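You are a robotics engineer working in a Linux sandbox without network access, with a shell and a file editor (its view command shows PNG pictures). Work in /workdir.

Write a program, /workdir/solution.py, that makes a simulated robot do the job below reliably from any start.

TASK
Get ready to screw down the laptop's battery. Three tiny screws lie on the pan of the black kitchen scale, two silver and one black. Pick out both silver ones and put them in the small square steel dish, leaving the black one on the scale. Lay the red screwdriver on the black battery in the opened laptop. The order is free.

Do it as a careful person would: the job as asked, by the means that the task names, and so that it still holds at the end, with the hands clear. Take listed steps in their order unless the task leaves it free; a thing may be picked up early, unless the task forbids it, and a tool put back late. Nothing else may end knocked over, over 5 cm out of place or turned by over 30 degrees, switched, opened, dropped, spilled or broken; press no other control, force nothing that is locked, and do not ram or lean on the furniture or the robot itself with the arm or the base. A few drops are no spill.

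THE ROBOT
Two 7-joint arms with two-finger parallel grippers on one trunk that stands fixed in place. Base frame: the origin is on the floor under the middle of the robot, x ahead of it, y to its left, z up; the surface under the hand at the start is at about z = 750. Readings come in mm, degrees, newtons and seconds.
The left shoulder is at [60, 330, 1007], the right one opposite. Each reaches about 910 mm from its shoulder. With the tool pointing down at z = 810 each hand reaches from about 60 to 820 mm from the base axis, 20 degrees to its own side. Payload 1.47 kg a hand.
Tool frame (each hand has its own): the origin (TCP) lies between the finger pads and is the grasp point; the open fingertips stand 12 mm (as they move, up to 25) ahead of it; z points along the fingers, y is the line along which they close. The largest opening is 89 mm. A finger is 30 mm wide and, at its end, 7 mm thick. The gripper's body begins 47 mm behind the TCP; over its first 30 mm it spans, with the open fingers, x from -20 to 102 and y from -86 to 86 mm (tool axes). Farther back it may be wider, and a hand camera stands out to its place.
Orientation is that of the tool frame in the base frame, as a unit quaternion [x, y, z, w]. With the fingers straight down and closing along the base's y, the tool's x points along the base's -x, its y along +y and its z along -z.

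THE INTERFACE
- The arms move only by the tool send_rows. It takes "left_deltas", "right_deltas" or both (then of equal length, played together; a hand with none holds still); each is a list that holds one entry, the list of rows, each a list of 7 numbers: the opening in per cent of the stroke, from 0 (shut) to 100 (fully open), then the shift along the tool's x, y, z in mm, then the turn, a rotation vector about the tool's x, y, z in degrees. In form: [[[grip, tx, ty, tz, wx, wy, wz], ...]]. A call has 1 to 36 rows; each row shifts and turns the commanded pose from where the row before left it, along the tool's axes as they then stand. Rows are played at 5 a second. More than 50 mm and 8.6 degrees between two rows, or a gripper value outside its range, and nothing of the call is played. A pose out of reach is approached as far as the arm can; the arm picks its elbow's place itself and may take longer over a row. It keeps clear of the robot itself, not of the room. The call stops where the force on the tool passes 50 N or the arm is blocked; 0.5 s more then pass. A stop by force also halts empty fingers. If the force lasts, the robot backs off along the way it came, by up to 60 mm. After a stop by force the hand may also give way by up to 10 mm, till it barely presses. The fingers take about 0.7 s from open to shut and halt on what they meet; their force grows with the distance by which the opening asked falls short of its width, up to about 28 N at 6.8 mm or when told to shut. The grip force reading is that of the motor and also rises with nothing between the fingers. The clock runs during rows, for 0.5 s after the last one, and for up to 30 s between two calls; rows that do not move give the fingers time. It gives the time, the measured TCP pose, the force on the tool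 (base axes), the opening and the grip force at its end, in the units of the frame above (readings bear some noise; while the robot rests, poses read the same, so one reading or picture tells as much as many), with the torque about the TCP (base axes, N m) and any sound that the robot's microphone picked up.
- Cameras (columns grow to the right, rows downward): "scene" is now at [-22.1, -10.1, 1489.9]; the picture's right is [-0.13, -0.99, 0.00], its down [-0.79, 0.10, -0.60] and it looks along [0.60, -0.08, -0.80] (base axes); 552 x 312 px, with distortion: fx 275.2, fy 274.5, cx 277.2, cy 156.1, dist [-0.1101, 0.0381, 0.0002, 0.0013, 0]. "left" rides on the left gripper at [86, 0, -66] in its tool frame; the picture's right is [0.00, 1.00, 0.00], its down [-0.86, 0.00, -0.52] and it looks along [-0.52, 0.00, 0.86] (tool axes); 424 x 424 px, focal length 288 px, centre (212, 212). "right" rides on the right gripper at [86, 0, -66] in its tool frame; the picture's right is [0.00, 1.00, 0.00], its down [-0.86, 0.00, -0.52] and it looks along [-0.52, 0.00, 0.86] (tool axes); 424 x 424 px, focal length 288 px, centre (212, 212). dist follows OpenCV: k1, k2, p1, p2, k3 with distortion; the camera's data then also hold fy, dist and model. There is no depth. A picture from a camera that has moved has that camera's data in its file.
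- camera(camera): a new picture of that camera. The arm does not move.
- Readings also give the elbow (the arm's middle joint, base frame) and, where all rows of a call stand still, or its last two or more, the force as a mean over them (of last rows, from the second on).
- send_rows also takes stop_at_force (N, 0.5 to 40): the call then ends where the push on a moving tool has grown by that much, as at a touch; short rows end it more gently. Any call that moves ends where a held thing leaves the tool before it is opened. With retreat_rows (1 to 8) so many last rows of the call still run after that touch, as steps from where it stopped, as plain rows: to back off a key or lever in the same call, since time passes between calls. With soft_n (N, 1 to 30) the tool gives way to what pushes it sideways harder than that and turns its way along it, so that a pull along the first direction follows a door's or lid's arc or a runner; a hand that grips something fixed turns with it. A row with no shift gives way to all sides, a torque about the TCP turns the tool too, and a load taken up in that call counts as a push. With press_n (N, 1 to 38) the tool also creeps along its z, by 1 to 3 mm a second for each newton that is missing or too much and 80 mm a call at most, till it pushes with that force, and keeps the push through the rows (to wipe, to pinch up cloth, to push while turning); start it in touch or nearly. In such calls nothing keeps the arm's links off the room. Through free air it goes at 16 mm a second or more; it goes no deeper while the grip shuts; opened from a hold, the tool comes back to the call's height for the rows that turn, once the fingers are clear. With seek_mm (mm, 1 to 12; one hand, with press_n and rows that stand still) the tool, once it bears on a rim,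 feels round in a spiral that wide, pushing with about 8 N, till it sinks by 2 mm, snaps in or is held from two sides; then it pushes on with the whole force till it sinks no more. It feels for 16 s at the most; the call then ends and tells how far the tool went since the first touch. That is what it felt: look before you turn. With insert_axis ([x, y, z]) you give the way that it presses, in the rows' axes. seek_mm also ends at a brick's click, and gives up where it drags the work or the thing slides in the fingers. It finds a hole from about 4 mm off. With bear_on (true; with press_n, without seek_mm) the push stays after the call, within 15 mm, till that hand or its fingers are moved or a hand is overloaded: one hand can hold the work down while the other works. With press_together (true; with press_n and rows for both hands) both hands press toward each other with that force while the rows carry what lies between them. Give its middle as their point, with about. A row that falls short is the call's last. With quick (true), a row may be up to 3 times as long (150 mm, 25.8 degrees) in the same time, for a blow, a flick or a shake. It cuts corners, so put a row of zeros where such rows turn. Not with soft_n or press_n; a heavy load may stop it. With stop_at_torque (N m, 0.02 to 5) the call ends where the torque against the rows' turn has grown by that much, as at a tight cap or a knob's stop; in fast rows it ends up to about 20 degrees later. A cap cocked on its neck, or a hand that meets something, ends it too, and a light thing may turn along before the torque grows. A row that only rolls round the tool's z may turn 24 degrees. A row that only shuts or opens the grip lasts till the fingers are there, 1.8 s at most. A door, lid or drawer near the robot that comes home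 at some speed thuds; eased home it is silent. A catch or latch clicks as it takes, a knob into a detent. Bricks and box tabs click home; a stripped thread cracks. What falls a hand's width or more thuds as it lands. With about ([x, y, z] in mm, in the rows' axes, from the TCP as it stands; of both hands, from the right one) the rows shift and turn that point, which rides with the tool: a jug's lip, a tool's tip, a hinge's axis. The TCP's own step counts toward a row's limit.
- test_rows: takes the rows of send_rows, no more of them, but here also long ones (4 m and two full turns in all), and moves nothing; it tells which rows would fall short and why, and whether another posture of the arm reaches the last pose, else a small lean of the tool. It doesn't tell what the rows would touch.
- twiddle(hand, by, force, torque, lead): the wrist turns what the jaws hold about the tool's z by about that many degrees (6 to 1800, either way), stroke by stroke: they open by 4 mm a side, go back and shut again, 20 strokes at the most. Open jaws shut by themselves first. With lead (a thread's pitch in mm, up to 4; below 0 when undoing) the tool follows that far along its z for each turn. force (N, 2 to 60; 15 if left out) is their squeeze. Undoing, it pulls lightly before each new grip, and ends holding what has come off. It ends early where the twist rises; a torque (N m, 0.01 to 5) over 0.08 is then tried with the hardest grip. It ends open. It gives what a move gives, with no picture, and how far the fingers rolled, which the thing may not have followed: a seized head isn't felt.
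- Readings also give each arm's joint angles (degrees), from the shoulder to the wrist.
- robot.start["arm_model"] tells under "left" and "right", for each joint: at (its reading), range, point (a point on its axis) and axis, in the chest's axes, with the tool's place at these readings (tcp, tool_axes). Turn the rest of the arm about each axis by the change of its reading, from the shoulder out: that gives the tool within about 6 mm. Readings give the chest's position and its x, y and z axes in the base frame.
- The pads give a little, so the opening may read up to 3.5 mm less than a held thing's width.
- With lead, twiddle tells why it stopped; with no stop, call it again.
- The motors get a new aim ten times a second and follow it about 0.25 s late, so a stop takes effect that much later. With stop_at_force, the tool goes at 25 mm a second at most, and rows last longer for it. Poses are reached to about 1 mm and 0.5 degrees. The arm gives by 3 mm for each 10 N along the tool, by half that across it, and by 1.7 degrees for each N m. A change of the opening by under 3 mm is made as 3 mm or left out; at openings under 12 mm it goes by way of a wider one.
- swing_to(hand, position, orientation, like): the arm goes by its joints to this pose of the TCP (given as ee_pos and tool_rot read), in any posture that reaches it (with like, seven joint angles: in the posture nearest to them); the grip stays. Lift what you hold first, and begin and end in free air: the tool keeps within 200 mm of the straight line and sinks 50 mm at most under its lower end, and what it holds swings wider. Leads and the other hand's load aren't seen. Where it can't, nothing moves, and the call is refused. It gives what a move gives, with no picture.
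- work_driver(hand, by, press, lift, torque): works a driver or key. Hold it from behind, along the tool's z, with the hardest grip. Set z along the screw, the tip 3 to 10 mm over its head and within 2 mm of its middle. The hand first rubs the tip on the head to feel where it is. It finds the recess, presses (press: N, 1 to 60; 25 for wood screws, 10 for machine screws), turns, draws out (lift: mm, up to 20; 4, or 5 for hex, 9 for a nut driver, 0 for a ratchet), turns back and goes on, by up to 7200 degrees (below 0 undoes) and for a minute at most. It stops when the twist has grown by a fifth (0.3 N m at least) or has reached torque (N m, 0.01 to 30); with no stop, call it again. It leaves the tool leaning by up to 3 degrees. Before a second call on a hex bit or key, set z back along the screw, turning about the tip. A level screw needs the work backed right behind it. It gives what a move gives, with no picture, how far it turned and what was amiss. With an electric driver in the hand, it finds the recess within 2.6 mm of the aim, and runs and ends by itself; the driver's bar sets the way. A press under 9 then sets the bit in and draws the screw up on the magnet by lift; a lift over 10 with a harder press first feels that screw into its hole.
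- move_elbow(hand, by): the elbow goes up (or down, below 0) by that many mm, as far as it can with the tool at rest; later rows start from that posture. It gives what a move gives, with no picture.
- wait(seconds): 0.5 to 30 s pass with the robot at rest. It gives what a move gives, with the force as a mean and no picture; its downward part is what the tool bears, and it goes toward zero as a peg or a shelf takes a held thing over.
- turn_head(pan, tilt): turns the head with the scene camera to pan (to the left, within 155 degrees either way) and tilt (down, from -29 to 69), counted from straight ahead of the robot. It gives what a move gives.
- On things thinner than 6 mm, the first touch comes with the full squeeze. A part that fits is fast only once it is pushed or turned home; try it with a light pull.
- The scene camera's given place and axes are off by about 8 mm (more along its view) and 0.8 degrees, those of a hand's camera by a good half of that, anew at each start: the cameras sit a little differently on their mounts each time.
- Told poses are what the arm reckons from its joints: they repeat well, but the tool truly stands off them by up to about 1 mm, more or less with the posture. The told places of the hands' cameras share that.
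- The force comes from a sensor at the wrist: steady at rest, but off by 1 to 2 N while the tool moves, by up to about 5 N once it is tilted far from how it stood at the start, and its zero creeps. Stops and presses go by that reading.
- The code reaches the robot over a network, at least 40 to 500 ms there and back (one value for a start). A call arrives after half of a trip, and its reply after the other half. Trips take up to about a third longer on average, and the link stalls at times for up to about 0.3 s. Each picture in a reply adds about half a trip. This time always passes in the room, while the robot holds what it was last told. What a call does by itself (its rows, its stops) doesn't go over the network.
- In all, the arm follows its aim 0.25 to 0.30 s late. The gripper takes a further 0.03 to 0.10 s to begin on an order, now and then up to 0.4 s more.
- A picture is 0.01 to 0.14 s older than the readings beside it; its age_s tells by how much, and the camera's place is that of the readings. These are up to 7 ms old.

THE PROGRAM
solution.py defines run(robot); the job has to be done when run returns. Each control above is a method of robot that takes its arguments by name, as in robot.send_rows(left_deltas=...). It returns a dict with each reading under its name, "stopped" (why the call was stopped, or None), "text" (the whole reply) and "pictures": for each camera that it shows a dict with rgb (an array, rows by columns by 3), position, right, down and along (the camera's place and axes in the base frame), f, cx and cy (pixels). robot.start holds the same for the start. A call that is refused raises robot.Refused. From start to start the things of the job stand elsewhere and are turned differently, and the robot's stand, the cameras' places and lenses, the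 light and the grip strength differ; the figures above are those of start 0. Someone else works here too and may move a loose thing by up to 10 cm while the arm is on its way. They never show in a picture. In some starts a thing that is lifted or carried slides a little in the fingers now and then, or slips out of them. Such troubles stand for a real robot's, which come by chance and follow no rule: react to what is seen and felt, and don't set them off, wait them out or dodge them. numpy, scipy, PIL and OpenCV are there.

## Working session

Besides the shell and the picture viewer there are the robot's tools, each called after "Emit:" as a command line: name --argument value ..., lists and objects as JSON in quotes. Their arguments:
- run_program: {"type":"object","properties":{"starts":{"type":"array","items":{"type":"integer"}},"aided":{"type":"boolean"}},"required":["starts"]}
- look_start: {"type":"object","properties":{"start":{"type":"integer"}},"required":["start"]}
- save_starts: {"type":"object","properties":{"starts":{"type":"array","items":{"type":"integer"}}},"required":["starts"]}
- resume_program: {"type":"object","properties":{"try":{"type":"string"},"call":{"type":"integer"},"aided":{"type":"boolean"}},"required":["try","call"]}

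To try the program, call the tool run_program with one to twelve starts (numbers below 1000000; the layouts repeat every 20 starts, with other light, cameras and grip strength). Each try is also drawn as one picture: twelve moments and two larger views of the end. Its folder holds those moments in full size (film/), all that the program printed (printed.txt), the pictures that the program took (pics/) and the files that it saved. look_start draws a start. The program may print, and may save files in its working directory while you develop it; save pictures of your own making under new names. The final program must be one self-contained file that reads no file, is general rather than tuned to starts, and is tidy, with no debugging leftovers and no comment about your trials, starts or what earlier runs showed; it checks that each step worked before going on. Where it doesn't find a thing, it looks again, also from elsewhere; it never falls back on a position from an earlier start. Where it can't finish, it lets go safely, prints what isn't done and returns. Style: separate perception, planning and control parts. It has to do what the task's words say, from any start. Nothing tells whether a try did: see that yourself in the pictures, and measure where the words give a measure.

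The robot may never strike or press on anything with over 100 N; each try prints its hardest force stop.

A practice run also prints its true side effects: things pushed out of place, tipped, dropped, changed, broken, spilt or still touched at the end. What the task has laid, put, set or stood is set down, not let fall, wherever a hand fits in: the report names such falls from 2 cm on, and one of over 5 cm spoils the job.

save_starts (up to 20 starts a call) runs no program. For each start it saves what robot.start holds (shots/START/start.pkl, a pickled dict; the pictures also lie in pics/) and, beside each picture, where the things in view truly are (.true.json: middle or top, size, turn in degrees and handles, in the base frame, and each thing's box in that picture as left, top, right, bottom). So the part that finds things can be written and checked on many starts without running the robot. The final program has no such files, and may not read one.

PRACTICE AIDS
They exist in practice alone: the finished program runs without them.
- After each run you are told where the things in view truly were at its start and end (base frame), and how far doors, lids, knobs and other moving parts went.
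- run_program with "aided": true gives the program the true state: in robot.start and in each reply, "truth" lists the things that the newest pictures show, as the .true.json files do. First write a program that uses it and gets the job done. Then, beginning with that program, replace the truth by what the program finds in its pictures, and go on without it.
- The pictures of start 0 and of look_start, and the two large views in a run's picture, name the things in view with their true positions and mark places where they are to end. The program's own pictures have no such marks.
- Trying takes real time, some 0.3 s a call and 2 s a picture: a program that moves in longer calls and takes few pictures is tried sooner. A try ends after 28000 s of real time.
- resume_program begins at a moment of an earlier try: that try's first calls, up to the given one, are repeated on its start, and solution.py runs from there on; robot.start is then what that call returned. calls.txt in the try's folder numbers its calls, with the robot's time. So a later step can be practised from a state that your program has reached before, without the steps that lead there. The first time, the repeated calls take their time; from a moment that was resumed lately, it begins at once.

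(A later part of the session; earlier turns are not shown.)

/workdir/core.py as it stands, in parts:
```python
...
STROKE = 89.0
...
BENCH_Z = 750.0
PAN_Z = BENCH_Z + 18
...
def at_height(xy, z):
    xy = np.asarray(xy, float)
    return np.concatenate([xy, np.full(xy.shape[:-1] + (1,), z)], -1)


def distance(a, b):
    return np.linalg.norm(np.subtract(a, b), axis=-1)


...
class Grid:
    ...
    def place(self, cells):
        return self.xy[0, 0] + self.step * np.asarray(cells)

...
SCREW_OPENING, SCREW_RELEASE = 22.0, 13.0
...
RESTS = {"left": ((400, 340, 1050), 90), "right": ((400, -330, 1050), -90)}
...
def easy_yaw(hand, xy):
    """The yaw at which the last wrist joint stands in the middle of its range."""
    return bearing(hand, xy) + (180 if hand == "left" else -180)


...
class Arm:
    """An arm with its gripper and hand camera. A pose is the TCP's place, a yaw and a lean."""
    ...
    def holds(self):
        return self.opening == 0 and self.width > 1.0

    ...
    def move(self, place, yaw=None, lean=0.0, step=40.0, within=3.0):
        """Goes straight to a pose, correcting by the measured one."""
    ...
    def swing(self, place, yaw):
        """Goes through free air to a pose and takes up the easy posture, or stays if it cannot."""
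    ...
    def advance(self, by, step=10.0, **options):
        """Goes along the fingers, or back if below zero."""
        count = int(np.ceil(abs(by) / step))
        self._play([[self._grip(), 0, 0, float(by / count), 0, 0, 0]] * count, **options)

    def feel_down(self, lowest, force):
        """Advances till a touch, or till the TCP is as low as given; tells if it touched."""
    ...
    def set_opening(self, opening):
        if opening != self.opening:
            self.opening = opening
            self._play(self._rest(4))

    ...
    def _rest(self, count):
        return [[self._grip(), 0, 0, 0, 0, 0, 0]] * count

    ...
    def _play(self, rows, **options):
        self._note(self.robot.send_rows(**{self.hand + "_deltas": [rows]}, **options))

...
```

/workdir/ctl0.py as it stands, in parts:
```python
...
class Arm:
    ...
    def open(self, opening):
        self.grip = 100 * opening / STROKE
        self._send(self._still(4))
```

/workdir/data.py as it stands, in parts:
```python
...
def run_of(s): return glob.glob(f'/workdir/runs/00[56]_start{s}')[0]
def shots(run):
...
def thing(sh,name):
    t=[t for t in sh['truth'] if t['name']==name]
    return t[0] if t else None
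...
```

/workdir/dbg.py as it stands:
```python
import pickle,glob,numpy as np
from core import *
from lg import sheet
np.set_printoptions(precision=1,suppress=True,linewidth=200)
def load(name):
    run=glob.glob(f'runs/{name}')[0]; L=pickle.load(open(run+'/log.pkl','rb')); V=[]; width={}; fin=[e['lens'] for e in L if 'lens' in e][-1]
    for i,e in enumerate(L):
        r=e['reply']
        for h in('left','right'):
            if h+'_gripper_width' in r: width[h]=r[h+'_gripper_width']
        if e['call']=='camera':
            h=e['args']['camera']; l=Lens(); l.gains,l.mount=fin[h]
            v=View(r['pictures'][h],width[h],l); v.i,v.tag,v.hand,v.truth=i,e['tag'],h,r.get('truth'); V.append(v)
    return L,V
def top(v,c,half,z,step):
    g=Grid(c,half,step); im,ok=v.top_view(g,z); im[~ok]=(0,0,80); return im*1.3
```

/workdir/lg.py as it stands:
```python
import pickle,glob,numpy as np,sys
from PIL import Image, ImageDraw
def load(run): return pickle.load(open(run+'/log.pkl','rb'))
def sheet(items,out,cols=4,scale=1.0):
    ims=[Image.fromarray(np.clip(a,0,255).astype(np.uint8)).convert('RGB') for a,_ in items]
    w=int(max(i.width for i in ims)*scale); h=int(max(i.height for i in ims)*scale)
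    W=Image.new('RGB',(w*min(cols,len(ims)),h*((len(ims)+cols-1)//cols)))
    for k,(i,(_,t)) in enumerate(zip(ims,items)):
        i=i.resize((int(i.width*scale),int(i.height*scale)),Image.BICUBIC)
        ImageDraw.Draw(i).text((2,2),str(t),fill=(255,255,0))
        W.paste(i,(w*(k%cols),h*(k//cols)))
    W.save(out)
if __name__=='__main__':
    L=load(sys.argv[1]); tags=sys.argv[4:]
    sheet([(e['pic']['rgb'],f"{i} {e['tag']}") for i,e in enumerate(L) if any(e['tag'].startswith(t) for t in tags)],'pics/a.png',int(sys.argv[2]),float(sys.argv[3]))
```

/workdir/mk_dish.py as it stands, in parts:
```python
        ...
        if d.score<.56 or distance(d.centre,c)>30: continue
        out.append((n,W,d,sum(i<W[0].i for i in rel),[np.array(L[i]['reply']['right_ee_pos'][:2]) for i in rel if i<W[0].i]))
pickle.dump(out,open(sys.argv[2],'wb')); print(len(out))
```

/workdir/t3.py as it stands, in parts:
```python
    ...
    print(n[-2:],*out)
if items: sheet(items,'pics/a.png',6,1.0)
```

Emit:
run_program --starts '[62,70,61,63,65,67,68,69]'

```text
start 62: the program ran to its end; ended at 1340 s after 1283 calls; force stops 0; side effects: none; picture: runs/010_start62/film.png
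truly, at the start (base frame, mm): steel screw dish middle [552.0, -148.0, 765.0], turned 164.0 degrees; red precision screwdriver middle [725.0, 174.0, 762.0], turned -94.0 degrees; fitted laptop battery middle [805.0, 69.0, 764.0], turned -94.0 degrees; kitchen scale tare button middle [444.0, -55.0, 769.0], slid to -0.0 (shut 0.0, open 2.0); kitchen scale middle [530.0, 0.0, 759.0], turned -90.0 degrees
truly, at the end (base frame, mm): steel screw dish middle [552.0, -148.0, 765.0], turned 164.0 degrees; red precision screwdriver middle [789.0, 118.0, 777.0], turned -78.0 degrees; fitted laptop battery middle [805.0, 69.0, 764.0], turned -94.0 degrees; screw box lid middle [765.0, 495.0, 855.0], turned to 125.6 degrees (shut 0.0, open 185.0)
truly, parts that move: kitchen scale tare button slides from 0 (shut) to 2 (open) mm: -0 at the start, -0 to -0 on the way, -0 at the end; red screwdriver's swivel cap turns from 0 (shut) to 360 (open) degrees: -0 at the start, -9.1 to -0 on the way, -9.1 at the end; laptop screen turns from 0 (shut) to 130 (open) degrees: -0 at the start, -0 to -0 on the way, -0 at the end; right laptop fan turns from 0 (shut) to 360 (open) degrees: 0 at the start, 0 to 0 on the way, -0 at the end; left laptop fan turns from 0 (shut) to 360 (open) degrees: 0 at the start, 0 to 0 on the way, -0 at the end; screw box lid turns from 0 (shut) to 185 (open) degrees: 125.6 at the start, 125.6 to 125.6 on the way, 125.6 at the end; top tower drawer slides from 0 (shut) to 105 (open) mm: 0 at the start, 0 to 0 on the way, 0 at the end; fourth tower drawer slides from 0 (shut) to 105 (open) mm: 0 at the start, 0 to 0 on the way, 0 at the end
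INJECTED _lay 0.5 [752. 112. 812.]
Trying again to lay the red screwdriver on the battery: nothing is in the fingers
INJECTED _put_in_dish 0.05 [479.  -8. 816.]
Trying again to put both silver screws in the dish: nothing is in the fingers
Trying again to put both silver screws in the dish: nothing is in the fingers
Trying again to put both silver screws in the dish: cannot find a silver screw
Trying again to put both silver screws in the dish: cannot find a silver screw
Trying again to put both silver screws in the dish: cannot find a silver screw
Trying again to put both silver screws in the dish: cannot find a silver screw
Trying again to put both silver screws in the dish: cannot find a silver screw
Trying again to put both silver screws in the dish: cannot find a silver screw
Trying again to put both silver screws in the dish: cannot find a silver screw
Trying again to put both silver screws in the dish: cannot find a silver screw
Trying again to put both silver screws in the dish: cannot find a silver screw
Trying again to put both silver screws in the dish: cannot find a silver screw
Trying again to put both silver screws in the dish: cannot find a silver screw
Trying again to lay the red screwdriver on the battery: the place is out of reach
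Done: lay the red screwdriver on the battery
Not done: put both silver screws in the dish (cannot find a silver screw)

start 70: the program ran to its end; ended at 333 s after 239 calls; force stops 0; side effects: none; picture: runs/010_start70/film.png
truly, at the start (base frame, mm): steel screw dish middle [494.0, -241.0, 765.0], turned -2.0 degrees; red precision screwdriver middle [725.0, 174.0, 762.0], turned -94.0 degrees; fitted laptop battery middle [805.0, 69.0, 764.0], turned -94.0 degrees; kitchen scale tare button middle [444.0, -55.0, 769.0], slid to -0.0 (shut 0.0, open 2.0); kitchen scale middle [530.0, 0.0, 759.0], turned -90.0 degrees; red screwdriver's swivel cap middle [720.0, 99.0, 762.0], turned to -0.0 degrees (shut 0.0, open 360.0)
truly, at the end (base frame, mm): steel screw dish middle [494.0, -241.0, 765.0], turned -2.0 degrees; red precision screwdriver middle [802.0, 86.0, 777.0], turned -94.0 degrees; fitted laptop battery middle [805.0, 69.0, 764.0], turned -94.0 degrees; kitchen scale tare button middle [444.0, -55.0, 769.0], slid to -0.0 (shut 0.0, open 2.0); screw box lid middle [765.0, 495.0, 855.0], turned to 125.6 degrees (shut 0.0, open 185.0)
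truly, parts that move: kitchen scale tare button slides from 0 (shut) to 2 (open) mm: -0 at the start, -0 to -0 on the way, -0 at the end; red screwdriver's swivel cap turns from 0 (shut) to 360 (open) degrees: -0 at the start, -0 to -0 on the way, -0 at the end; laptop screen turns from 0 (shut) to 130 (open) degrees: -0 at the start, -0 to -0 on the way, -0 at the end; right laptop fan turns from 0 (shut) to 360 (open) degrees: 0 at the start, 0 to 0 on the way, -0 at the end; left laptop fan turns from 0 (shut) to 360 (open) degrees: 0 at the start, 0 to 0 on the way, -0 at the end; screw box lid turns from 0 (shut) to 185 (open) degrees: 125.6 at the start, 125.6 to 125.6 on the way, 125.6 at the end; top tower drawer slides from 0 (shut) to 105 (open) mm: 0 at the start, 0 to 0 on the way, 0 at the end; fourth tower drawer slides from 0 (shut) to 105 (open) mm: 0 at the start, 0 to 0 on the way, 0 at the end
INJECTED _lay 0.05 [727. 153. 812.]
Trying again to lay the red screwdriver on the battery: nothing is in the fingers
INJECTED _put_in_dish 0.05 [553.  38. 816.]
Trying again to put both silver screws in the dish: nothing is in the fingers
Done: lay the red screwdriver on the battery
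Done: put both silver screws in the dish

start 61: the program ran to its end; ended at 492 s after 359 calls; force stops 0; side effects: none; picture: runs/010_start61/film.png
truly, at the start (base frame, mm): steel screw dish middle [495.0, -390.0, 765.0], turned -178.0 degrees; red precision screwdriver middle [675.0, 174.0, 762.0], turned -94.0 degrees; fitted laptop battery middle [755.0, 69.0, 764.0], turned -94.0 degrees; kitchen scale middle [480.0, 0.0, 759.0], turned -90.0 degrees; kitchen scale tare button middle [394.0, -55.0, 769.0], slid to -0.0 (shut 0.0, open 2.0); red screwdriver's swivel cap middle [670.0, 99.0, 762.0], turned to -0.0 degrees (shut 0.0, open 360.0); compartment screw box middle [751.0, 351.0, 767.0], turned -76.0 degrees
truly, at the end (base frame, mm): steel screw dish middle [495.0, -390.0, 765.0], turned -178.0 degrees; red precision screwdriver middle [746.0, 47.0, 777.0], turned 86.0 degrees; fitted laptop battery middle [755.0, 69.0, 764.0], turned -94.0 degrees; kitchen scale tare button middle [394.0, -55.0, 769.0], slid to -0.0 (shut 0.0, open 2.0); screw box lid middle [715.0, 495.0, 855.0], turned to 125.6 degrees (shut 0.0, open 185.0); laptop bottom cover middle [709.0, -407.0, 752.0], turned -95.0 degrees; kitchen scale middle [480.0, 0.0, 759.0], turned -90.0 degrees
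truly, parts that move: kitchen scale tare button slides from 0 (shut) to 2 (open) mm: -0 at the start, -0 to -0 on the way, -0 at the end; red screwdriver's swivel cap turns from 0 (shut) to 360 (open) degrees: -0 at the start, -0 to 0.1 on the way, 0.1 at the end; laptop screen turns from 0 (shut) to 130 (open) degrees: -0 at the start, -0 to -0 on the way, -0 at the end; right laptop fan turns from 0 (shut) to 360 (open) degrees: 0 at the start, 0 to 0 on the way, 0 at the end; left laptop fan turns from 0 (shut) to 360 (open) degrees: 0 at the start, 0 to 0 on the way, 0 at the end; top tower drawer slides from 0 (shut) to 105 (open) mm: 0 at the start, 0 to 0 on the way, 0 at the end; fourth tower drawer slides from 0 (shut) to 105 (open) mm: 0 at the start, 0 to 0 on the way, 0 at the end; screw box lid turns from 0 (shut) to 185 (open) degrees: 125.6 at the start, 125.6 to 125.6 on the way, 125.6 at the end
INJECTED _lay 0.3 [695. 130. 812.]
Trying again to lay the red screwdriver on the battery: nothing is in the fingers
INJECTED _put_in_dish 0.05 [563.   5. 816.]
Trying again to put both silver screws in the dish: nothing is in the fingers
Trying again to put both silver screws in the dish: nothing is in the fingers
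Done: lay the red screwdriver on the battery
Done: put both silver screws in the dish

start 63: the program ran to its end; ended at 1633 s after 1256 calls; force stops 0; side effects: none; picture: runs/010_start63/film.png
truly, at the start (base frame, mm): steel screw dish middle [391.0, -259.0, 765.0], turned -174.0 degrees; red precision screwdriver middle [625.0, 224.0, 762.0], turned -94.0 degrees; fitted laptop battery middle [705.0, 119.0, 764.0], turned -94.0 degrees; kitchen scale tare button middle [344.0, -5.0, 769.0], slid to -0.0 (shut 0.0, open 2.0); kitchen scale middle [430.0, 50.0, 759.0], turned -90.0 degrees; red screwdriver's swivel cap middle [620.0, 149.0, 762.0], turned to -0.0 degrees (shut 0.0, open 360.0); laptop bottom cover middle [659.0, -357.0, 752.0], turned -95.0 degrees
truly, at the end (base frame, mm): steel screw dish middle [391.0, -259.0, 765.0], turned -174.0 degrees; red precision screwdriver middle [666.0, 180.0, 777.0], turned -89.0 degrees; fitted laptop battery middle [705.0, 119.0, 764.0], turned -94.0 degrees; screw box lid middle [665.0, 545.0, 855.0], turned to 125.6 degrees (shut 0.0, open 185.0); laptop bottom cover middle [659.0, -357.0, 752.0], turned -95.0 degrees; kitchen scale middle [430.0, 50.0, 759.0], turned -90.0 degrees; compartment screw box middle [701.0, 401.0, 767.0], turned -76.0 degrees; kitchen scale tare button middle [344.0, -5.0, 769.0], slid to -0.0 (shut 0.0, open 2.0); red screwdriver's swivel cap middle [667.0, 105.0, 777.0], turned to 0.1 degrees (shut 0.0, open 360.0)
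truly, parts that move: kitchen scale tare button slides from 0 (shut) to 2 (open) mm: -0 at the start, -0 to -0 on the way, -0 at the end; red screwdriver's swivel cap turns from 0 (shut) to 360 (open) degrees: -0 at the start, -0 to 0.1 on the way, 0.1 at the end; laptop screen turns from 0 (shut) to 130 (open) degrees: -0 at the start, -0 to -0 on the way, -0 at the end; right laptop fan turns from 0 (shut) to 360 (open) degrees: 0 at the start, 0 to 0 on the way, -0 at the end; orange screwdriver's swivel cap turns from 0 (shut) to 360 (open) degrees: 0 at the start, 0 to 0 on the way, 0 at the end; left laptop fan turns from 0 (shut) to 360 (open) degrees: 0 at the start, 0 to 0 on the way, -0 at the end; top tower drawer slides from 0 (shut) to 105 (open) mm: 0 at the start, 0 to 0 on the way, 0 at the end; fourth tower drawer slides from 0 (shut) to 105 (open) mm: 0 at the start, 0 to 0 on the way, 0 at the end
INJECTED _lay 0.4 [652. 170. 812.]
Trying again to lay the red screwdriver on the battery: nothing is in the fingers
INJECTED _put_in_dish 0.6 [ 422. -159.  816.]
Trying again to put both silver screws in the dish: nothing is in the fingers
Trying again to put both silver screws in the dish: nothing is in the fingers
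Trying again to put both silver screws in the dish: nothing is in the fingers
Trying again to put both silver screws in the dish: cannot find a silver screw
Trying again to put both silver screws in the dish: cannot find a silver screw
Trying again to put both silver screws in the dish: cannot find a silver screw
Trying again to put both silver screws in the dish: cannot find a silver screw
Trying again to put both silver screws in the dish: cannot find a silver screw
Trying again to put both silver screws in the dish: cannot find a silver screw
Trying again to put both silver screws in the dish: cannot find a silver screw
Trying again to put both silver screws in the dish: cannot find a silver screw
Trying again to put both silver screws in the dish: cannot find a silver screw
Trying again to put both silver screws in the dish: cannot find a silver screw
Done: lay the red screwdriver on the battery
Not done: put both silver screws in the dish (cannot find a silver screw)

start 65: the program ran to its end; ended at 1683 s after 1442 calls; force stops 0; side effects: none; picture: runs/010_start65/film.png
truly, at the start (base frame, mm): steel screw dish middle [420.0, -386.0, 765.0], turned -163.0 degrees; red precision screwdriver middle [625.0, 124.0, 762.0], turned -94.0 degrees; fitted laptop battery middle [705.0, 19.0, 764.0], turned -94.0 degrees; kitchen scale tare button middle [344.0, -105.0, 769.0], slid to -0.0 (shut 0.0, open 2.0); kitchen scale middle [430.0, -50.0, 759.0], turned -90.0 degrees; red screwdriver's swivel cap middle [620.0, 49.0, 762.0], turned to -0.0 degrees (shut 0.0, open 360.0)
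truly, at the end (base frame, mm): steel screw dish middle [420.0, -386.0, 765.0], turned -163.0 degrees; red precision screwdriver middle [699.0, 35.0, 777.0], turned -94.0 degrees; fitted laptop battery middle [705.0, 19.0, 764.0], turned -94.0 degrees; screw box lid middle [665.0, 445.0, 855.0], turned to 125.6 degrees (shut 0.0, open 185.0); kitchen scale middle [430.0, -50.0, 759.0], turned -90.0 degrees; port board middle [672.0, 370.0, 755.0], turned 25.0 degrees; large hinge plate middle [676.0, 353.0, 754.0], turned -73.0 degrees; laptop bottom cover middle [659.0, -457.0, 752.0], turned -95.0 degrees; compartment screw box middle [701.0, 301.0, 767.0], turned -76.0 degrees
truly, parts that move: kitchen scale tare button slides from 0 (shut) to 2 (open) mm: -0 at the start, -0 to -0 on the way, -0 at the end; red screwdriver's swivel cap turns from 0 (shut) to 360 (open) degrees: -0 at the start, -0 to 0.2 on the way, 0.2 at the end; laptop screen turns from 0 (shut) to 130 (open) degrees: -0 at the start, -0 to -0 on the way, -0 at the end; top tower drawer slides from 0 (shut) to 105 (open) mm: 0 at the start, 0 to 0 on the way, 0 at the end; left laptop fan turns from 0 (shut) to 360 (open) degrees: 0 at the start, 0 to 0 on the way, -0 at the end; fourth tower drawer slides from 0 (shut) to 105 (open) mm: 0 at the start, 0 to 0 on the way, 0 at the end; middle tower drawer slides from 0 (shut) to 105 (open) mm: 0 at the start, 0 to 0 on the way, 0 at the end; screw box lid turns from 0 (shut) to 185 (open) degrees: 125.6 at the start, 125.6 to 125.6 on the way, 125.6 at the end
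INJECTED _lay 0.05 [628. 101. 812.]
Trying again to lay the red screwdriver on the battery: nothing is in the fingers
INJECTED _put_in_dish 0.05 [467. -75. 816.]
Trying again to put both silver screws in the dish: nothing is in the fingers
Trying again to put both silver screws in the dish: nothing is in the fingers
Trying again to put both silver screws in the dish: cannot find a silver screw
Trying again to put both silver screws in the dish: nothing is in the fingers
Trying again to put both silver screws in the dish: nothing is in the fingers
Trying again to put both silver screws in the dish: nothing is in the fingers
Trying again to put both silver screws in the dish: cannot find a silver screw
Trying again to put both silver screws in the dish: cannot find a silver screw
Trying again to put both silver screws in the dish: cannot find a silver screw
Trying again to put both silver screws in the dish: cannot find a silver screw
Trying again to put both silver screws in the dish: the fingers did not come down beside the screw
Trying again to put both silver screws in the dish: cannot find a silver screw
Trying again to put both silver screws in the dish: cannot find a silver screw
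Done: lay the red screwdriver on the battery
Not done: put both silver screws in the dish (cannot find a silver screw)

start 67: the program ran to its end; ended at 1644 s after 1299 calls; force stops 0; side effects: none; picture: runs/010_start67/film.png
truly, at the start (base frame, mm): steel screw dish middle [378.0, -366.0, 765.0], turned -79.0 degrees; red precision screwdriver middle [625.0, 174.0, 762.0], turned -94.0 degrees; fitted laptop battery middle [705.0, 69.0, 764.0], turned -94.0 degrees; kitchen scale tare button middle [344.0, -55.0, 769.0], slid to -0.0 (shut 0.0, open 2.0); kitchen scale middle [430.0, 0.0, 759.0], turned -90.0 degrees; red screwdriver's swivel cap middle [620.0, 99.0, 762.0], turned to -0.0 degrees (shut 0.0, open 360.0); laptop bottom cover middle [659.0, -407.0, 752.0], turned -95.0 degrees; orange screwdriver middle [728.0, -120.0, 758.0], turned -7.0 degrees; screw box lid middle [665.0, 495.0, 855.0], turned to 125.6 degrees (shut 0.0, open 185.0)
truly, at the end (base frame, mm): steel screw dish middle [378.0, -366.0, 765.0], turned -79.0 degrees; red precision screwdriver middle [684.0, 92.0, 777.0], turned -92.0 degrees; fitted laptop battery middle [705.0, 69.0, 764.0], turned -94.0 degrees; screw box lid middle [665.0, 495.0, 855.0], turned to 125.6 degrees (shut 0.0, open 185.0); laptop bottom cover middle [659.0, -407.0, 752.0], turned -95.0 degrees; large hinge plate middle [676.0, 403.0, 754.0], turned -73.0 degrees; compartment screw box middle [701.0, 351.0, 767.0], turned -76.0 degrees; kitchen scale middle [430.0, 0.0, 759.0], turned -90.0 degrees
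truly, parts that move: kitchen scale tare button slides from 0 (shut) to 2 (open) mm: -0 at the start, -0 to -0 on the way, -0 at the end; red screwdriver's swivel cap turns from 0 (shut) to 360 (open) degrees: -0 at the start, -0 to 0.8 on the way, 0.8 at the end; screw box lid turns from 0 (shut) to 185 (open) degrees: 125.6 at the start, 125.6 to 125.6 on the way, 125.6 at the end; laptop screen turns from 0 (shut) to 130 (open) degrees: -0 at the start, -0 to -0 on the way, -0 at the end; right laptop fan turns from 0 (shut) to 360 (open) degrees: 0 at the start, 0 to 0 on the way, -0 at the end; left laptop fan turns from 0 (shut) to 360 (open) degrees: 0 at the start, 0 to 0 on the way, -0 at the end; top tower drawer slides from 0 (shut) to 105 (open) mm: 0 at the start, 0 to 0 on the way, 0 at the end; fourth tower drawer slides from 0 (shut) to 105 (open) mm: 0 at the start, 0 to 0 on the way, 0 at the end
INJECTED _lay 0.5 [659. 113. 813.]
Trying again to lay the red screwdriver on the battery: nothing is in the fingers
INJECTED _put_in_dish 0.5 [ 415. -149.  816.]
Trying again to put both silver screws in the dish: nothing is in the fingers
Trying again to put both silver screws in the dish: nothing is in the fingers
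Trying again to put both silver screws in the dish: nothing is in the fingers
Trying again to put both silver screws in the dish: cannot find a silver screw
Trying again to put both silver screws in the dish: cannot find a silver screw
Trying again to put both silver screws in the dish: cannot find a silver screw
Trying again to put both silver screws in the dish: cannot find a silver screw
Trying again to put both silver screws in the dish: cannot find a silver screw
Trying again to put both silver screws in the dish: cannot find a silver screw
Trying again to put both silver screws in the dish: cannot find a silver screw
Trying again to put both silver screws in the dish: cannot find a silver screw
Trying again to put both silver screws in the dish: cannot find a silver screw
Trying again to put both silver screws in the dish: cannot find a silver screw
Done: lay the red screwdriver on the battery
Not done: put both silver screws in the dish (cannot find a silver screw)

start 68: the program ran to its end; ended at 1748 s after 1385 calls; force stops 0; side effects: none; picture: runs/010_start68/film.png
truly, at the start (base frame, mm): steel screw dish middle [484.0, -400.0, 765.0], turned 6.0 degrees; red precision screwdriver middle [625.0, 174.0, 762.0], turned -94.0 degrees; fitted laptop battery middle [705.0, 69.0, 764.0], turned -94.0 degrees; kitchen scale middle [430.0, 0.0, 759.0], turned -90.0 degrees; red screwdriver's swivel cap middle [620.0, 99.0, 762.0], turned to -0.0 degrees (shut 0.0, open 360.0); kitchen scale tare button middle [344.0, -55.0, 769.0], slid to -0.0 (shut 0.0, open 2.0); compartment screw box middle [701.0, 351.0, 767.0], turned -76.0 degrees; laptop screen middle [758.0, 79.0, 754.0], turned to -0.0 degrees (shut 0.0, open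 130.0); opened laptop middle [758.0, 79.0, 762.0], turned -94.0 degrees; large hinge plate middle [676.0, 403.0, 754.0], turned -73.0 degrees; screw box lid middle [665.0, 495.0, 855.0], turned to 125.6 degrees (shut 0.0, open 185.0); port board middle [672.0, 420.0, 755.0], turned 25.0 degrees
truly, at the end (base frame, mm): steel screw dish middle [484.0, -400.0, 765.0], turned 6.0 degrees; red precision screwdriver middle [697.0, 84.0, 777.0], turned -94.0 degrees; fitted laptop battery middle [705.0, 69.0, 764.0], turned -94.0 degrees; screw box lid middle [665.0, 495.0, 855.0], turned to 125.6 degrees (shut 0.0, open 185.0); laptop bottom cover middle [659.0, -407.0, 752.0], turned -95.0 degrees; large hinge plate middle [676.0, 403.0, 754.0], turned -73.0 degrees; compartment screw box middle [701.0, 351.0, 767.0], turned -76.0 degrees; small coin cell middle [692.0, 424.0, 754.0], turned -76.0 degrees; kitchen scale middle [430.0, 0.0, 759.0], turned -90.0 degrees
truly, parts that move: red screwdriver's swivel cap turns from 0 (shut) to 360 (open) degrees: -0 at the start, -0 to -0 on the way, -0 at the end; kitchen scale tare button slides from 0 (shut) to 2 (open) mm: -0 at the start, -0 to -0 on the way, -0 at the end; laptop screen turns from 0 (shut) to 130 (open) degrees: -0 at the start, -0 to -0 on the way, -0 at the end; screw box lid turns from 0 (shut) to 185 (open) degrees: 125.6 at the start, 125.6 to 125.6 on the way, 125.6 at the end; right laptop fan turns from 0 (shut) to 360 (open) degrees: 0 at the start, 0 to 0 on the way, -0 at the end; left laptop fan turns from 0 (shut) to 360 (open) degrees: 0 at the start, 0 to 0 on the way, -0 at the end; fourth tower drawer slides from 0 (shut) to 105 (open) mm: 0 at the start, 0 to 0 on the way,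 0 at the end; orange screwdriver's swivel cap turns from 0 (shut) to 360 (open) degrees: 0 at the start, 0 to 0 on the way, 0 at the end
INJECTED _lay 0.05 [627. 153. 812.]
Trying again to lay the red screwdriver on the battery: nothing is in the fingers
INJECTED _put_in_dish 0.05 [384. -87. 816.]
Trying again to put both silver screws in the dish: nothing is in the fingers
Trying again to put both silver screws in the dish: cannot find a silver screw
Trying again to put both silver screws in the dish: cannot find a silver screw
Trying again to put both silver screws in the dish: cannot find a silver screw
Trying again to put both silver screws in the dish: cannot find a silver screw
Trying again to put both silver screws in the dish: cannot find a silver screw
Trying again to put both silver screws in the dish: cannot find a silver screw
Trying again to put both silver screws in the dish: cannot find a silver screw
Trying again to put both silver screws in the dish: cannot find a silver screw
Trying again to put both silver screws in the dish: cannot find a silver screw
Trying again to put both silver screws in the dish: cannot find a silver screw
Trying again to put both silver screws in the dish: cannot find a silver screw
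Trying again to put both silver screws in the dish: cannot find a silver screw
Done: lay the red screwdriver on the battery
Not done: put both silver screws in the dish (cannot find a silver screw)

start 69: the program ran to its end; ended at 1605 s after 1391 calls; force stops 0; side effects: none; picture: runs/010_start69/film.png
truly, at the start (base frame, mm): steel screw dish middle [562.0, -337.0, 765.0], turned 126.0 degrees; red precision screwdriver middle [725.0, 224.0, 762.0], turned -94.0 degrees; fitted laptop battery middle [805.0, 119.0, 764.0], turned -94.0 degrees; kitchen scale tare button middle [444.0, -5.0, 769.0], slid to -0.0 (shut 0.0, open 2.0); kitchen scale middle [530.0, 50.0, 759.0], turned -90.0 degrees; red screwdriver's swivel cap middle [720.0, 149.0, 762.0], turned to -0.0 degrees (shut 0.0, open 360.0)
truly, at the end (base frame, mm): steel screw dish middle [562.0, -337.0, 765.0], turned 126.0 degrees; red precision screwdriver middle [802.0, 136.0, 777.0], turned -95.0 degrees; fitted laptop battery middle [805.0, 119.0, 764.0], turned -94.0 degrees; kitchen scale middle [530.0, 50.0, 759.0], turned -90.0 degrees
truly, parts that move: kitchen scale tare button slides from 0 (shut) to 2 (open) mm: -0 at the start, -0 to -0 on the way, -0 at the end; red screwdriver's swivel cap turns from 0 (shut) to 360 (open) degrees: -0 at the start, -0 to -0 on the way, 0 at the end; laptop screen turns from 0 (shut) to 130 (open) degrees: -0 at the start, -0 to -0 on the way, -0 at the end; right laptop fan turns from 0 (shut) to 360 (open) degrees: 0 at the start, 0 to 0 on the way, -0 at the end; orange screwdriver's swivel cap turns from 0 (shut) to 360 (open) degrees: 0 at the start, 0 to 0 on the way, 0 at the end; left laptop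 fan turns from 0 (shut) to 360 (open) degrees: 0 at the start, 0 to 0 on the way, -0 at the end; top tower drawer slides from 0 (shut) to 105 (open) mm: 0 at the start, 0 to 0 on the way, 0 at the end; fourth tower drawer slides from 0 (shut) to 105 (open) mm: 0 at the start, 0 to 0 on the way, 0 at the end
INJECTED _lay 0.05 [727. 202. 812.]
Trying again to lay the red screwdriver on the battery: nothing is in the fingers
INJECTED _put_in_dish 1.0 [ 532. -358.  816.]
Trying again to put both silver screws in the dish: nothing is in the fingers
Trying again to put both silver screws in the dish: cannot find a silver screw
Trying again to put both silver screws in the dish: cannot find a silver screw
Trying again to put both silver screws in the dish: cannot find a silver screw
Trying again to put both silver screws in the dish: cannot find a silver screw
Trying again to put both silver screws in the dish: cannot find a silver screw
Trying again to put both silver screws in the dish: cannot find a silver screw
Trying again to put both silver screws in the dish: cannot find a silver screw
Trying again to put both silver screws in the dish: cannot find a silver screw
Trying again to put both silver screws in the dish: cannot find a silver screw
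Trying again to put both silver screws in the dish: cannot find a silver screw
Trying again to put both silver screws in the dish: cannot find a silver screw
Trying again to put both silver screws in the dish: cannot find a silver screw
Done: lay the red screwdriver on the battery
Not done: put both silver screws in the dish (cannot find a silver screw)
```

```bash
cd /workdir && cat > picks.py <<'E'
from dbg import *
import sys
items=[]
for n in sys.argv[1:]:
    L,V=load(n)
    for v in V:
        if v.hand=='right' and v.tag.startswith('look<_pick'):
            r=[e['reply'] for e in L[v.i:v.i+6] if e['tag'].startswith(('set_opening<_pick','advance<feel_down<_pick'))]
            if not r: r=[L[v.i-1]['reply']]
            p=r[-1]['right_ee_pos']; w=r[-1]['right_gripper_width']
            items.append((v.rgb[190:330,142:282].repeat(2,0).repeat(2,1)*1.3,f"{n[-2:]} #{v.i} {np.int64(p)} w{w:.1f}"))
sheet(items,'pics/a.png',6,1.0)
E
python picks.py 010_start62 010_start70 010_start61 010_start63 010_start65 010_start67 010_start68 010_start69
```

```text
(no output)
```

View /workdir/pics/a.png

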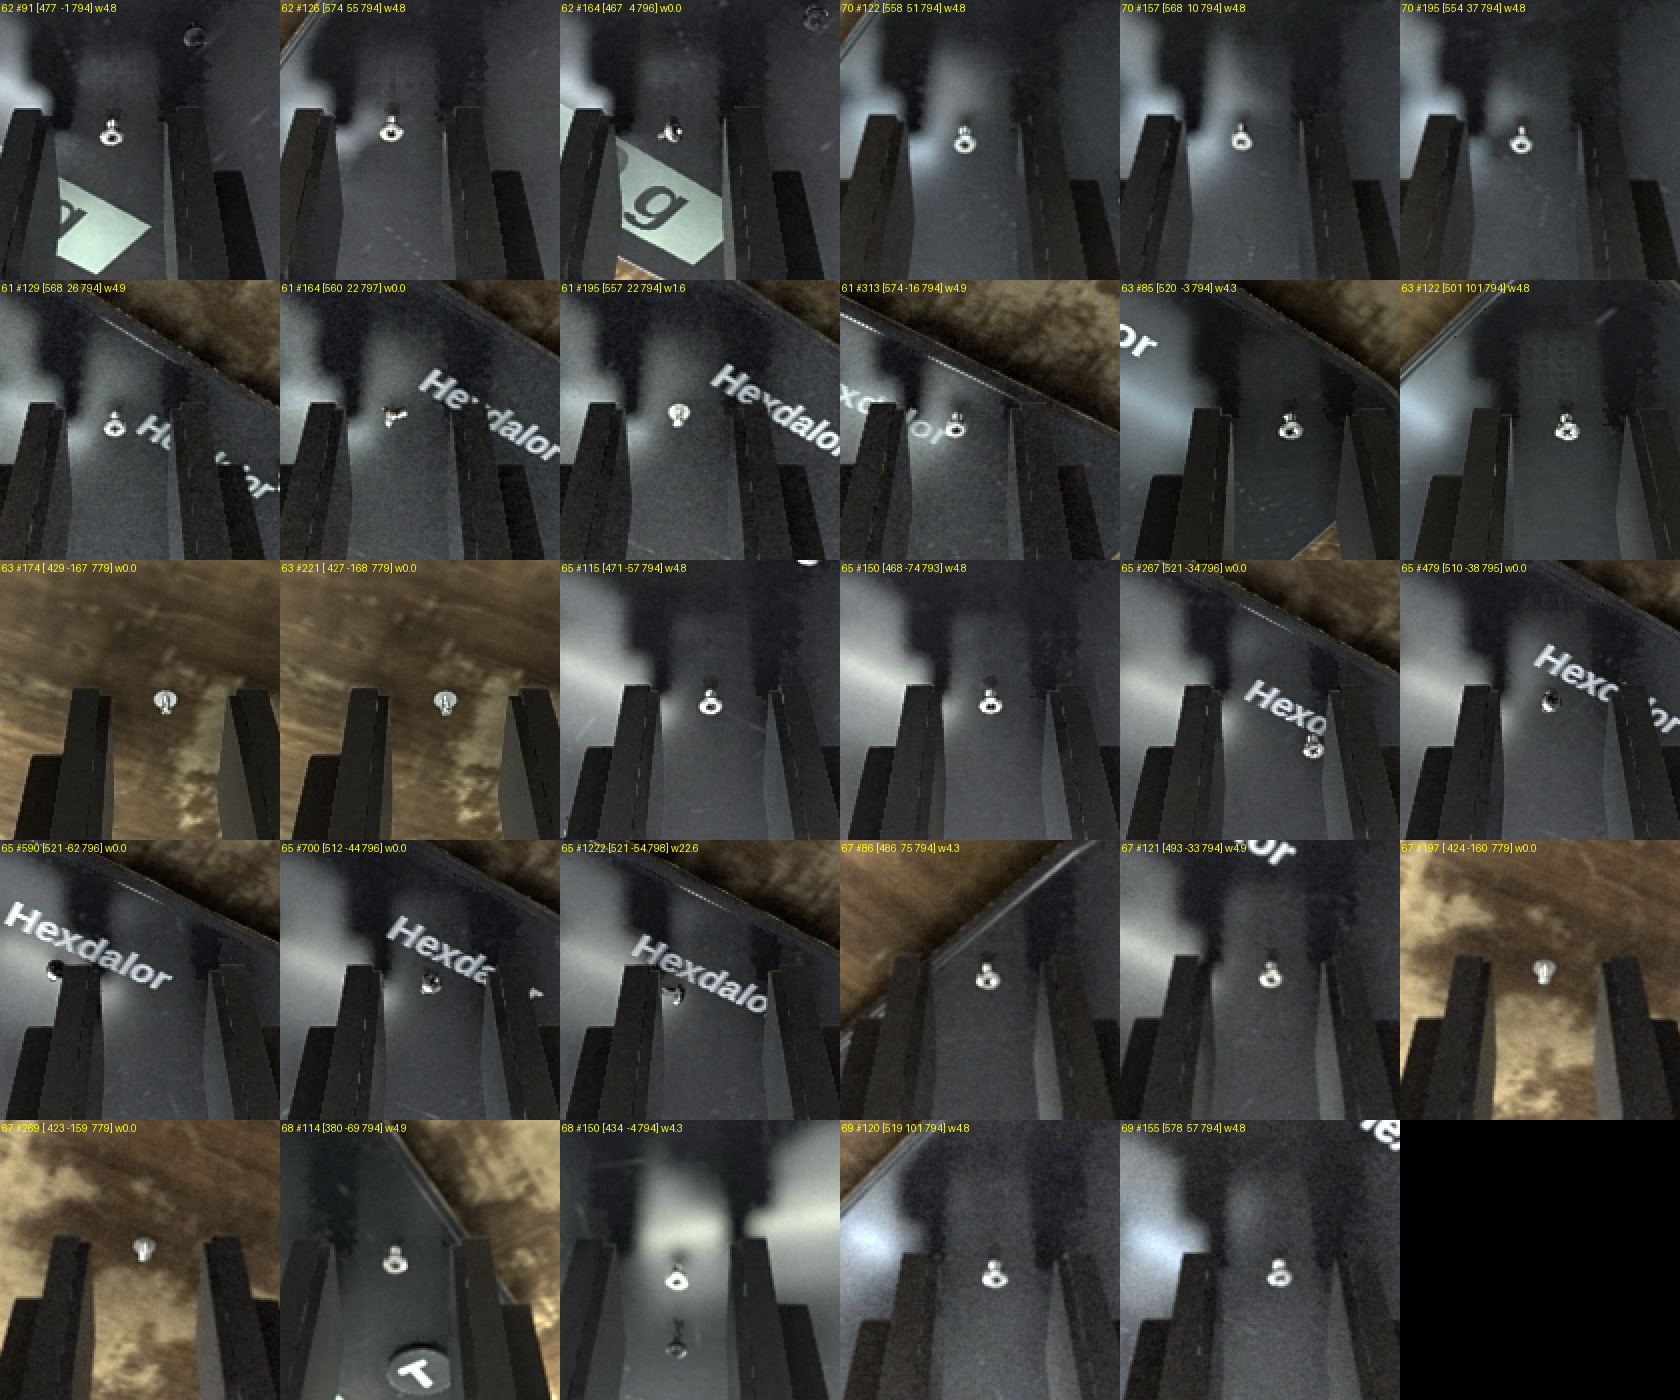

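```bash
cd /workdir && cat > rawtrace.py <<'E'
import pickle,sys,numpy as np
L=pickle.load(open('runs/'+sys.argv[1]+'/log.pkl','rb'))
for i in range(int(sys.argv[2]),int(sys.argv[3])):
    e=L[i]; r=e['reply']
    if e['call'] in('camera','test_rows'): continue
    print(i,e['tag'][:28],r['right_ee_pos'],'F',r['right_wrist_force'],'w',r['right_gripper_width'],r['right_grasp_force'],(r['stopped'] or '')[:130])
print()
E
python rawtrace.py 010_start63 83 90; python rawtrace.py 010_start63 173 180;python rawtrace.py 010_start63 220 227; python rawtrace.py 010_start67 196 203; python rawtrace.py 010_start62 163 170;  python rawtrace.py 010_start61 163 170; python rawtrace.py 010_start61 194 201; python rawtrace.py 010_start65 478 485; grep -h "screw" shots/*/pics/*.true.json | head -3 | cut -c1-300; python - <<'E'
from data import *
for sh in shots(run_of(3)):
    t=thing(sh,'battery screw')
    if t: print(t); break
E
```

```text
83 set_opening<_pick [521.2, -4.5, 826.5] F [0.2, 0.0, 0.3] w 21.6 0.1 
84 move<_faulty_move<_pick [520.3, -3.7, 805.8] F [0.1, 0.2, 0.5] w 21.6 0.1 
86 advance<feel_down<_pick [520.8, -3.6, 793.2] F [-0.2, 0.0, 0.8] w 21.6 0.1 stopped in row 9 (right hand): the force on the tool changed by as much as was asked; the commanded pose now lies on the row's lin
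87 advance<feel_down<_pick [520.8, -3.6, 794.3] F [-0.1, 0.1, 0.3] w 21.6 0.0 
88 set_opening<_pick [520.8, -3.6, 794.3] F [-0.1, -0.1, 0.4] w 4.3 25.1 
89 move<_faulty_move<rise_to<_p [520.6, -3.4, 816.1] F [0.1, -0.1, 0.0] w 4.3 24.6 

173 move<_faulty_move<_pick [424.8, -170.0, 788.1] F [-0.1, 0.0, 0.6] w 21.6 0.0 
175 move<_faulty_move<_pick [428.5, -168.1, 788.1] F [0.0, 0.3, 0.4] w 21.6 0.0 
176 advance<feel_down<_pick [428.9, -168.1, 775.3] F [0.0, 0.1, 1.2] w 21.6 0.0 stopped in row 9 (right hand): the force on the tool changed by as much as was asked; the commanded pose now lies on the row's lin
177 advance<feel_down<_pick [429.0, -168.4, 776.5] F [0.1, 0.1, 0.5] w 21.6 0.1 
178 set_opening<_pick [429.9, -167.4, 779.1] F [0.5, 0.4, 6.3] w 0.0 21.1 
179 advance<_back_off<_safely [428.8, -168.4, 798.1] F [0.4, 0.0, 0.8] w 0.0 21.6 stopped in row 3 (right hand): the held thing left the tool; the commanded pose is now the measured one

220 move<_faulty_move<_pick [423.4, -170.9, 788.2] F [0.0, 0.2, 0.5] w 22.3 0.1 
222 move<_faulty_move<_pick [426.1, -169.6, 788.2] F [0.1, 0.2, 0.7] w 22.3 0.1 
223 advance<feel_down<_pick [425.9, -169.5, 775.1] F [-0.2, 0.3, 1.2] w 22.3 0.1 stopped in row 9 (right hand): the force on the tool changed by as much as was asked; the commanded pose now lies on the row's lin
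224 advance<feel_down<_pick [426.1, -169.4, 776.4] F [0.2, 0.1, 0.7] w 22.3 0.0 
225 set_opening<_pick [427.9, -168.8, 779.1] F [0.5, -0.2, 5.6] w 0.0 20.0 
226 advance<_back_off<_safely [426.0, -169.4, 833.4] F [0.2, 0.2, 0.4] w 0.0 19.4 

196 move<_faulty_move<_pick [421.2, -162.9, 787.6] F [-0.4, 0.4, -0.2] w 21.6 0.0 
198 move<_faulty_move<_pick [422.8, -160.9, 787.3] F [0.0, 0.2, -0.5] w 21.6 0.0 
199 advance<feel_down<_pick [422.7, -160.5, 775.3] F [-0.2, 0.3, 0.4] w 21.6 0.1 stopped in row 9 (right hand): the force on the tool changed by as much as was asked; the commanded pose now lies on the row's lin
200 advance<feel_down<_pick [423.5, -160.9, 776.5] F [0.2, 0.2, -0.1] w 21.6 0.0 
201 set_opening<_pick [424.9, -160.1, 779.2] F [0.6, 0.0, 7.0] w 0.0 21.9 
202 advance<_back_off<_safely [423.0, -160.8, 800.8] F [-0.1, 0.0, -0.1] w 0.0 22.8 stopped in row 3 (right hand): the held thing left the tool; the commanded pose is now the measured one

163 move<_faulty_move<_pick [466.4, 3.7, 805.3] F [-0.6, 1.0, 0.3] w 22.0 0.0 
165 advance<feel_down<_pick [466.9, 4.0, 793.3] F [-0.6, 0.5, 0.5] w 22.0 0.1 stopped in row 9 (right hand): the force on the tool changed by as much as was asked; the commanded pose now lies on the row's lin
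166 advance<feel_down<_pick [466.9, 3.8, 794.0] F [-0.9, 0.5, -0.1] w 22.0 0.1 
167 set_opening<_pick [467.6, 4.4, 796.6] F [-0.3, 0.5, 4.2] w 0.0 22.7 
168 advance<_back_off<_safely [467.0, 3.6, 833.6] F [-0.6, 0.3, 0.0] w 0.0 23.1 
169 set_opening<_back_off<_safel [467.0, 3.7, 833.4] F [-0.7, 0.1, 0.0] w 88.8 0.1 

163 move<_faulty_move<_pick [557.1, 18.8, 805.4] F [-0.3, 0.0, 0.2] w 21.6 0.1 
165 move<_faulty_move<_pick [559.2, 21.7, 806.1] F [0.0, 0.2, 0.3] w 21.6 0.0 
166 advance<feel_down<_pick [559.1, 21.8, 793.2] F [-0.1, 0.0, 0.7] w 21.6 0.0 stopped in row 9 (right hand): the force on the tool changed by as much as was asked; the commanded pose now lies on the row's lin
167 advance<feel_down<_pick [559.2, 21.5, 794.4] F [-0.2, 0.0, -0.2] w 21.6 0.1 
168 set_opening<_pick [560.1, 22.6, 797.2] F [0.0, 0.2, 4.4] w 0.0 21.8 
169 advance<_back_off<_safely [559.3, 20.9, 832.7] F [-0.2, -0.2, -0.2] w 0.0 21.9 

194 move<_faulty_move<_pick [555.0, 20.8, 806.5] F [0.1, 0.3, -0.1] w 21.6 0.1 
196 move<_faulty_move<_pick [558.1, 23.1, 805.6] F [-0.2, 0.2, -0.2] w 21.6 0.1 
197 advance<feel_down<_pick [557.9, 23.2, 793.4] F [-0.6, 0.3, 0.3] w 21.6 0.1 stopped in row 8 (right hand): the force on the tool changed by as much as was asked; the commanded pose now lies on the row's lin
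198 advance<feel_down<_pick [557.9, 23.1, 794.3] F [-0.3, 0.2, 0.1] w 21.6 0.0 
199 set_opening<_pick [557.6, 22.6, 794.4] F [-0.5, 0.2, 0.0] w 1.6 23.1 
200 move<_faulty_move<rise_to<_p [558.1, 23.4, 815.2] F [-0.1, 0.1, 0.1] w 1.6 22.7 

478 move<_faulty_move<_pick [510.8, -39.3, 806.2] F [0.1, 0.0, -1.0] w 22.6 0.0 
480 advance<feel_down<_pick [511.0, -39.5, 793.0] F [0.0, -0.1, -0.4] w 22.6 0.0 stopped in row 9 (right hand): the force on the tool changed by as much as was asked; the commanded pose now lies on the row's lin
481 advance<feel_down<_pick [510.9, -39.3, 793.9] F [0.2, -0.1, -0.8] w 22.6 0.1 
482 set_opening<_pick [510.6, -38.3, 795.8] F [-0.5, 0.2, 3.0] w 0.0 21.1 
483 advance<_back_off<_safely [511.2, -39.6, 834.4] F [0.2, -0.2, -1.0] w 0.0 20.1 
484 set_opening<_back_off<_safel [511.2, -39.5, 834.3] F [0.1, -0.1, -0.9] w 88.8 0.0 

{"time_s": 0.0, "things": [{"name": "steel screw dish", "centre": [434.0, -318.0, 765.0], "size": [75.0, 75.0, 30.0], "yaw": 171.0, "tilt": 0, "foot_top_z": [750.0, 780.0]}, {"name": "red precision screwdriver", "centre": [625.0, 124.0, 762.0], "size": [128.0, 21.0, 21.0], "yaw": -94.0, "tilt": 0, "
{"time_s": 0.0, "things": [{"name": "steel screw dish", "centre": [434.0, -318.0, 765.0], "size": [75.0, 75.0, 30.0], "yaw": 171.0, "tilt": 0, "foot_top_z": [750.0, 780.0], "box": [123, 93, 187, 163]}, {"name": "red precision screwdriver", "centre": [625.0, 124.0, 762.0], "size": [128.0, 21.0, 21.0]
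{"time_s": 0.0, "things": [{"name": "steel screw dish", "centre": [434.0, -318.0, 765.0], "size": [75.0, 75.0, 30.0], "yaw": 171.0, "tilt": 0, "foot_top_z": [750.0, 780.0], "box": [342, 157, 369, 181]}, {"name": "red precision screwdriver", "centre": [625.0, 124.0, 762.0], "size": [128.0, 21.0, 21.0
{'name': 'battery screw', 'centre': [503.0, 102.0, 771.0], 'size': [5.0, 5.0, 5.0], 'yaw': 90.0, 'tilt': 0, 'foot_top_z': [768.0, 773.0]}
```

```bash
cd /workdir && cat > exp1.py <<'E'

def run(robot):
    rng = np.random.default_rng(int(robot.start['left_ee_pos'][0] * 10))
    left = Arm(robot, 'left'); left.swing(*RESTS['left'])
    arm = Arm(robot, 'right')
    T = {t['name']: t for t in robot.start['truth']}
    scale = np.array(T['kitchen scale']['centre'][:2])
    home = scale + (35, -10)
    y0 = easy_yaw('right', home)
    arm.swing(at_height(home, 930), y0)
    arm.move(at_height(home, 900), y0)
    def screws():
        return [t for t in robot.camera(camera='right')['truth'] if t['name'] == 'battery screw']
    S = screws()
    S.sort(key=lambda t: distance(t['centre'][:2], home))
    other = np.array(S[1]['centre'][:2]) if len(S) > 1 else np.zeros(2)
    s = S[0]; out = []
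    for k in range(N):
        p = np.array(s['centre'][:2])
        variant = VARIANTS[rng.integers(len(VARIANTS))] if s['tilt'] > 20 else 'up1'
        yaw = y0 + rng.uniform(-45, 45)
        floor = PAN_Z if s['centre'][2] > 765 else BENCH_Z
        arm.move(at_height(p, 816), yaw); arm.set_opening(SCREW_OPENING)
        arm.move(at_height(p, floor + 31), yaw, within=1.0)
        pic = robot.camera(camera='right')['pictures']['right']
        arm.feel_down(floor + 19, 2.0); z0 = arm.place[2]
        if variant.startswith('up'):
            if variant != 'up1': arm.advance(1 - float(variant[2:]))
            arm.set_opening(0.0)
        elif variant.startswith('dn'):
            arm.advance(1 + float(variant[2:])); arm.set_opening(0.0)
        elif variant.startswith('pr'):
            arm._play(arm._rest(4), press_n=float(variant[2:])); arm.opening = 0.0
            arm._play(arm._rest(6), press_n=float(variant[2:]))
        w, z1 = arm.width, arm.place[2]
        arm.advance(arm.place[2] - 816)
        out.append(dict(s=s, variant=variant, yaw=yaw, w=w, w2=arm.width, dz=z1 - z0, pic=pic, z0=z0))
        if arm.holds():
            arm.move(at_height(home, 814), yaw); out[-1]['w3'] = arm.width
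            arm.set_opening(SCREW_OPENING); p = home
        arm.set_opening(STROKE)
        arm.move(at_height(p, 860), y0)
        S = [t for t in screws() if distance(t['centre'][:2], other) > 3]
        if not S: break
        s = min(S, key=lambda t: distance(t['centre'][:2], p))
    import pickle; pickle.dump(out, open('exp.pkl', 'wb'))
    print(len(out))
N = 30
VARIANTS = ['up1', 'up2.2', 'dn0', 'dn1.5', 'pr4', 'pr10']
E
cat core.py exp1.py > solution.py
cat > exp_show.py <<'E'
import pickle,glob,sys,numpy as np,collections
R=collections.defaultdict(list)
for f in sum((glob.glob(f'runs/{a}*/exp.pkl') for a in sys.argv[1:]),[]):
    for e in pickle.load(open(f,'rb')):
        t=e['s']['tilt']; kind='stand' if t<20 else 'head' if t>160 else 'lie'
        ok=e.get('w3',0)>1
        R[kind,e['variant']].append((ok,round((e['s']['yaw']-e['yaw'])%180),e['w']))
for k in sorted(R): print(k,f"{sum(a for a,_,_ in R[k])}/{len(R[k])}",' '.join(f"{b}{'+' if a else '-'}{c}" for a,b,c in sorted(R[k],key=lambda x:x[1])) if k[0]!='stand' else '')
E
```

```text
(no output)
```

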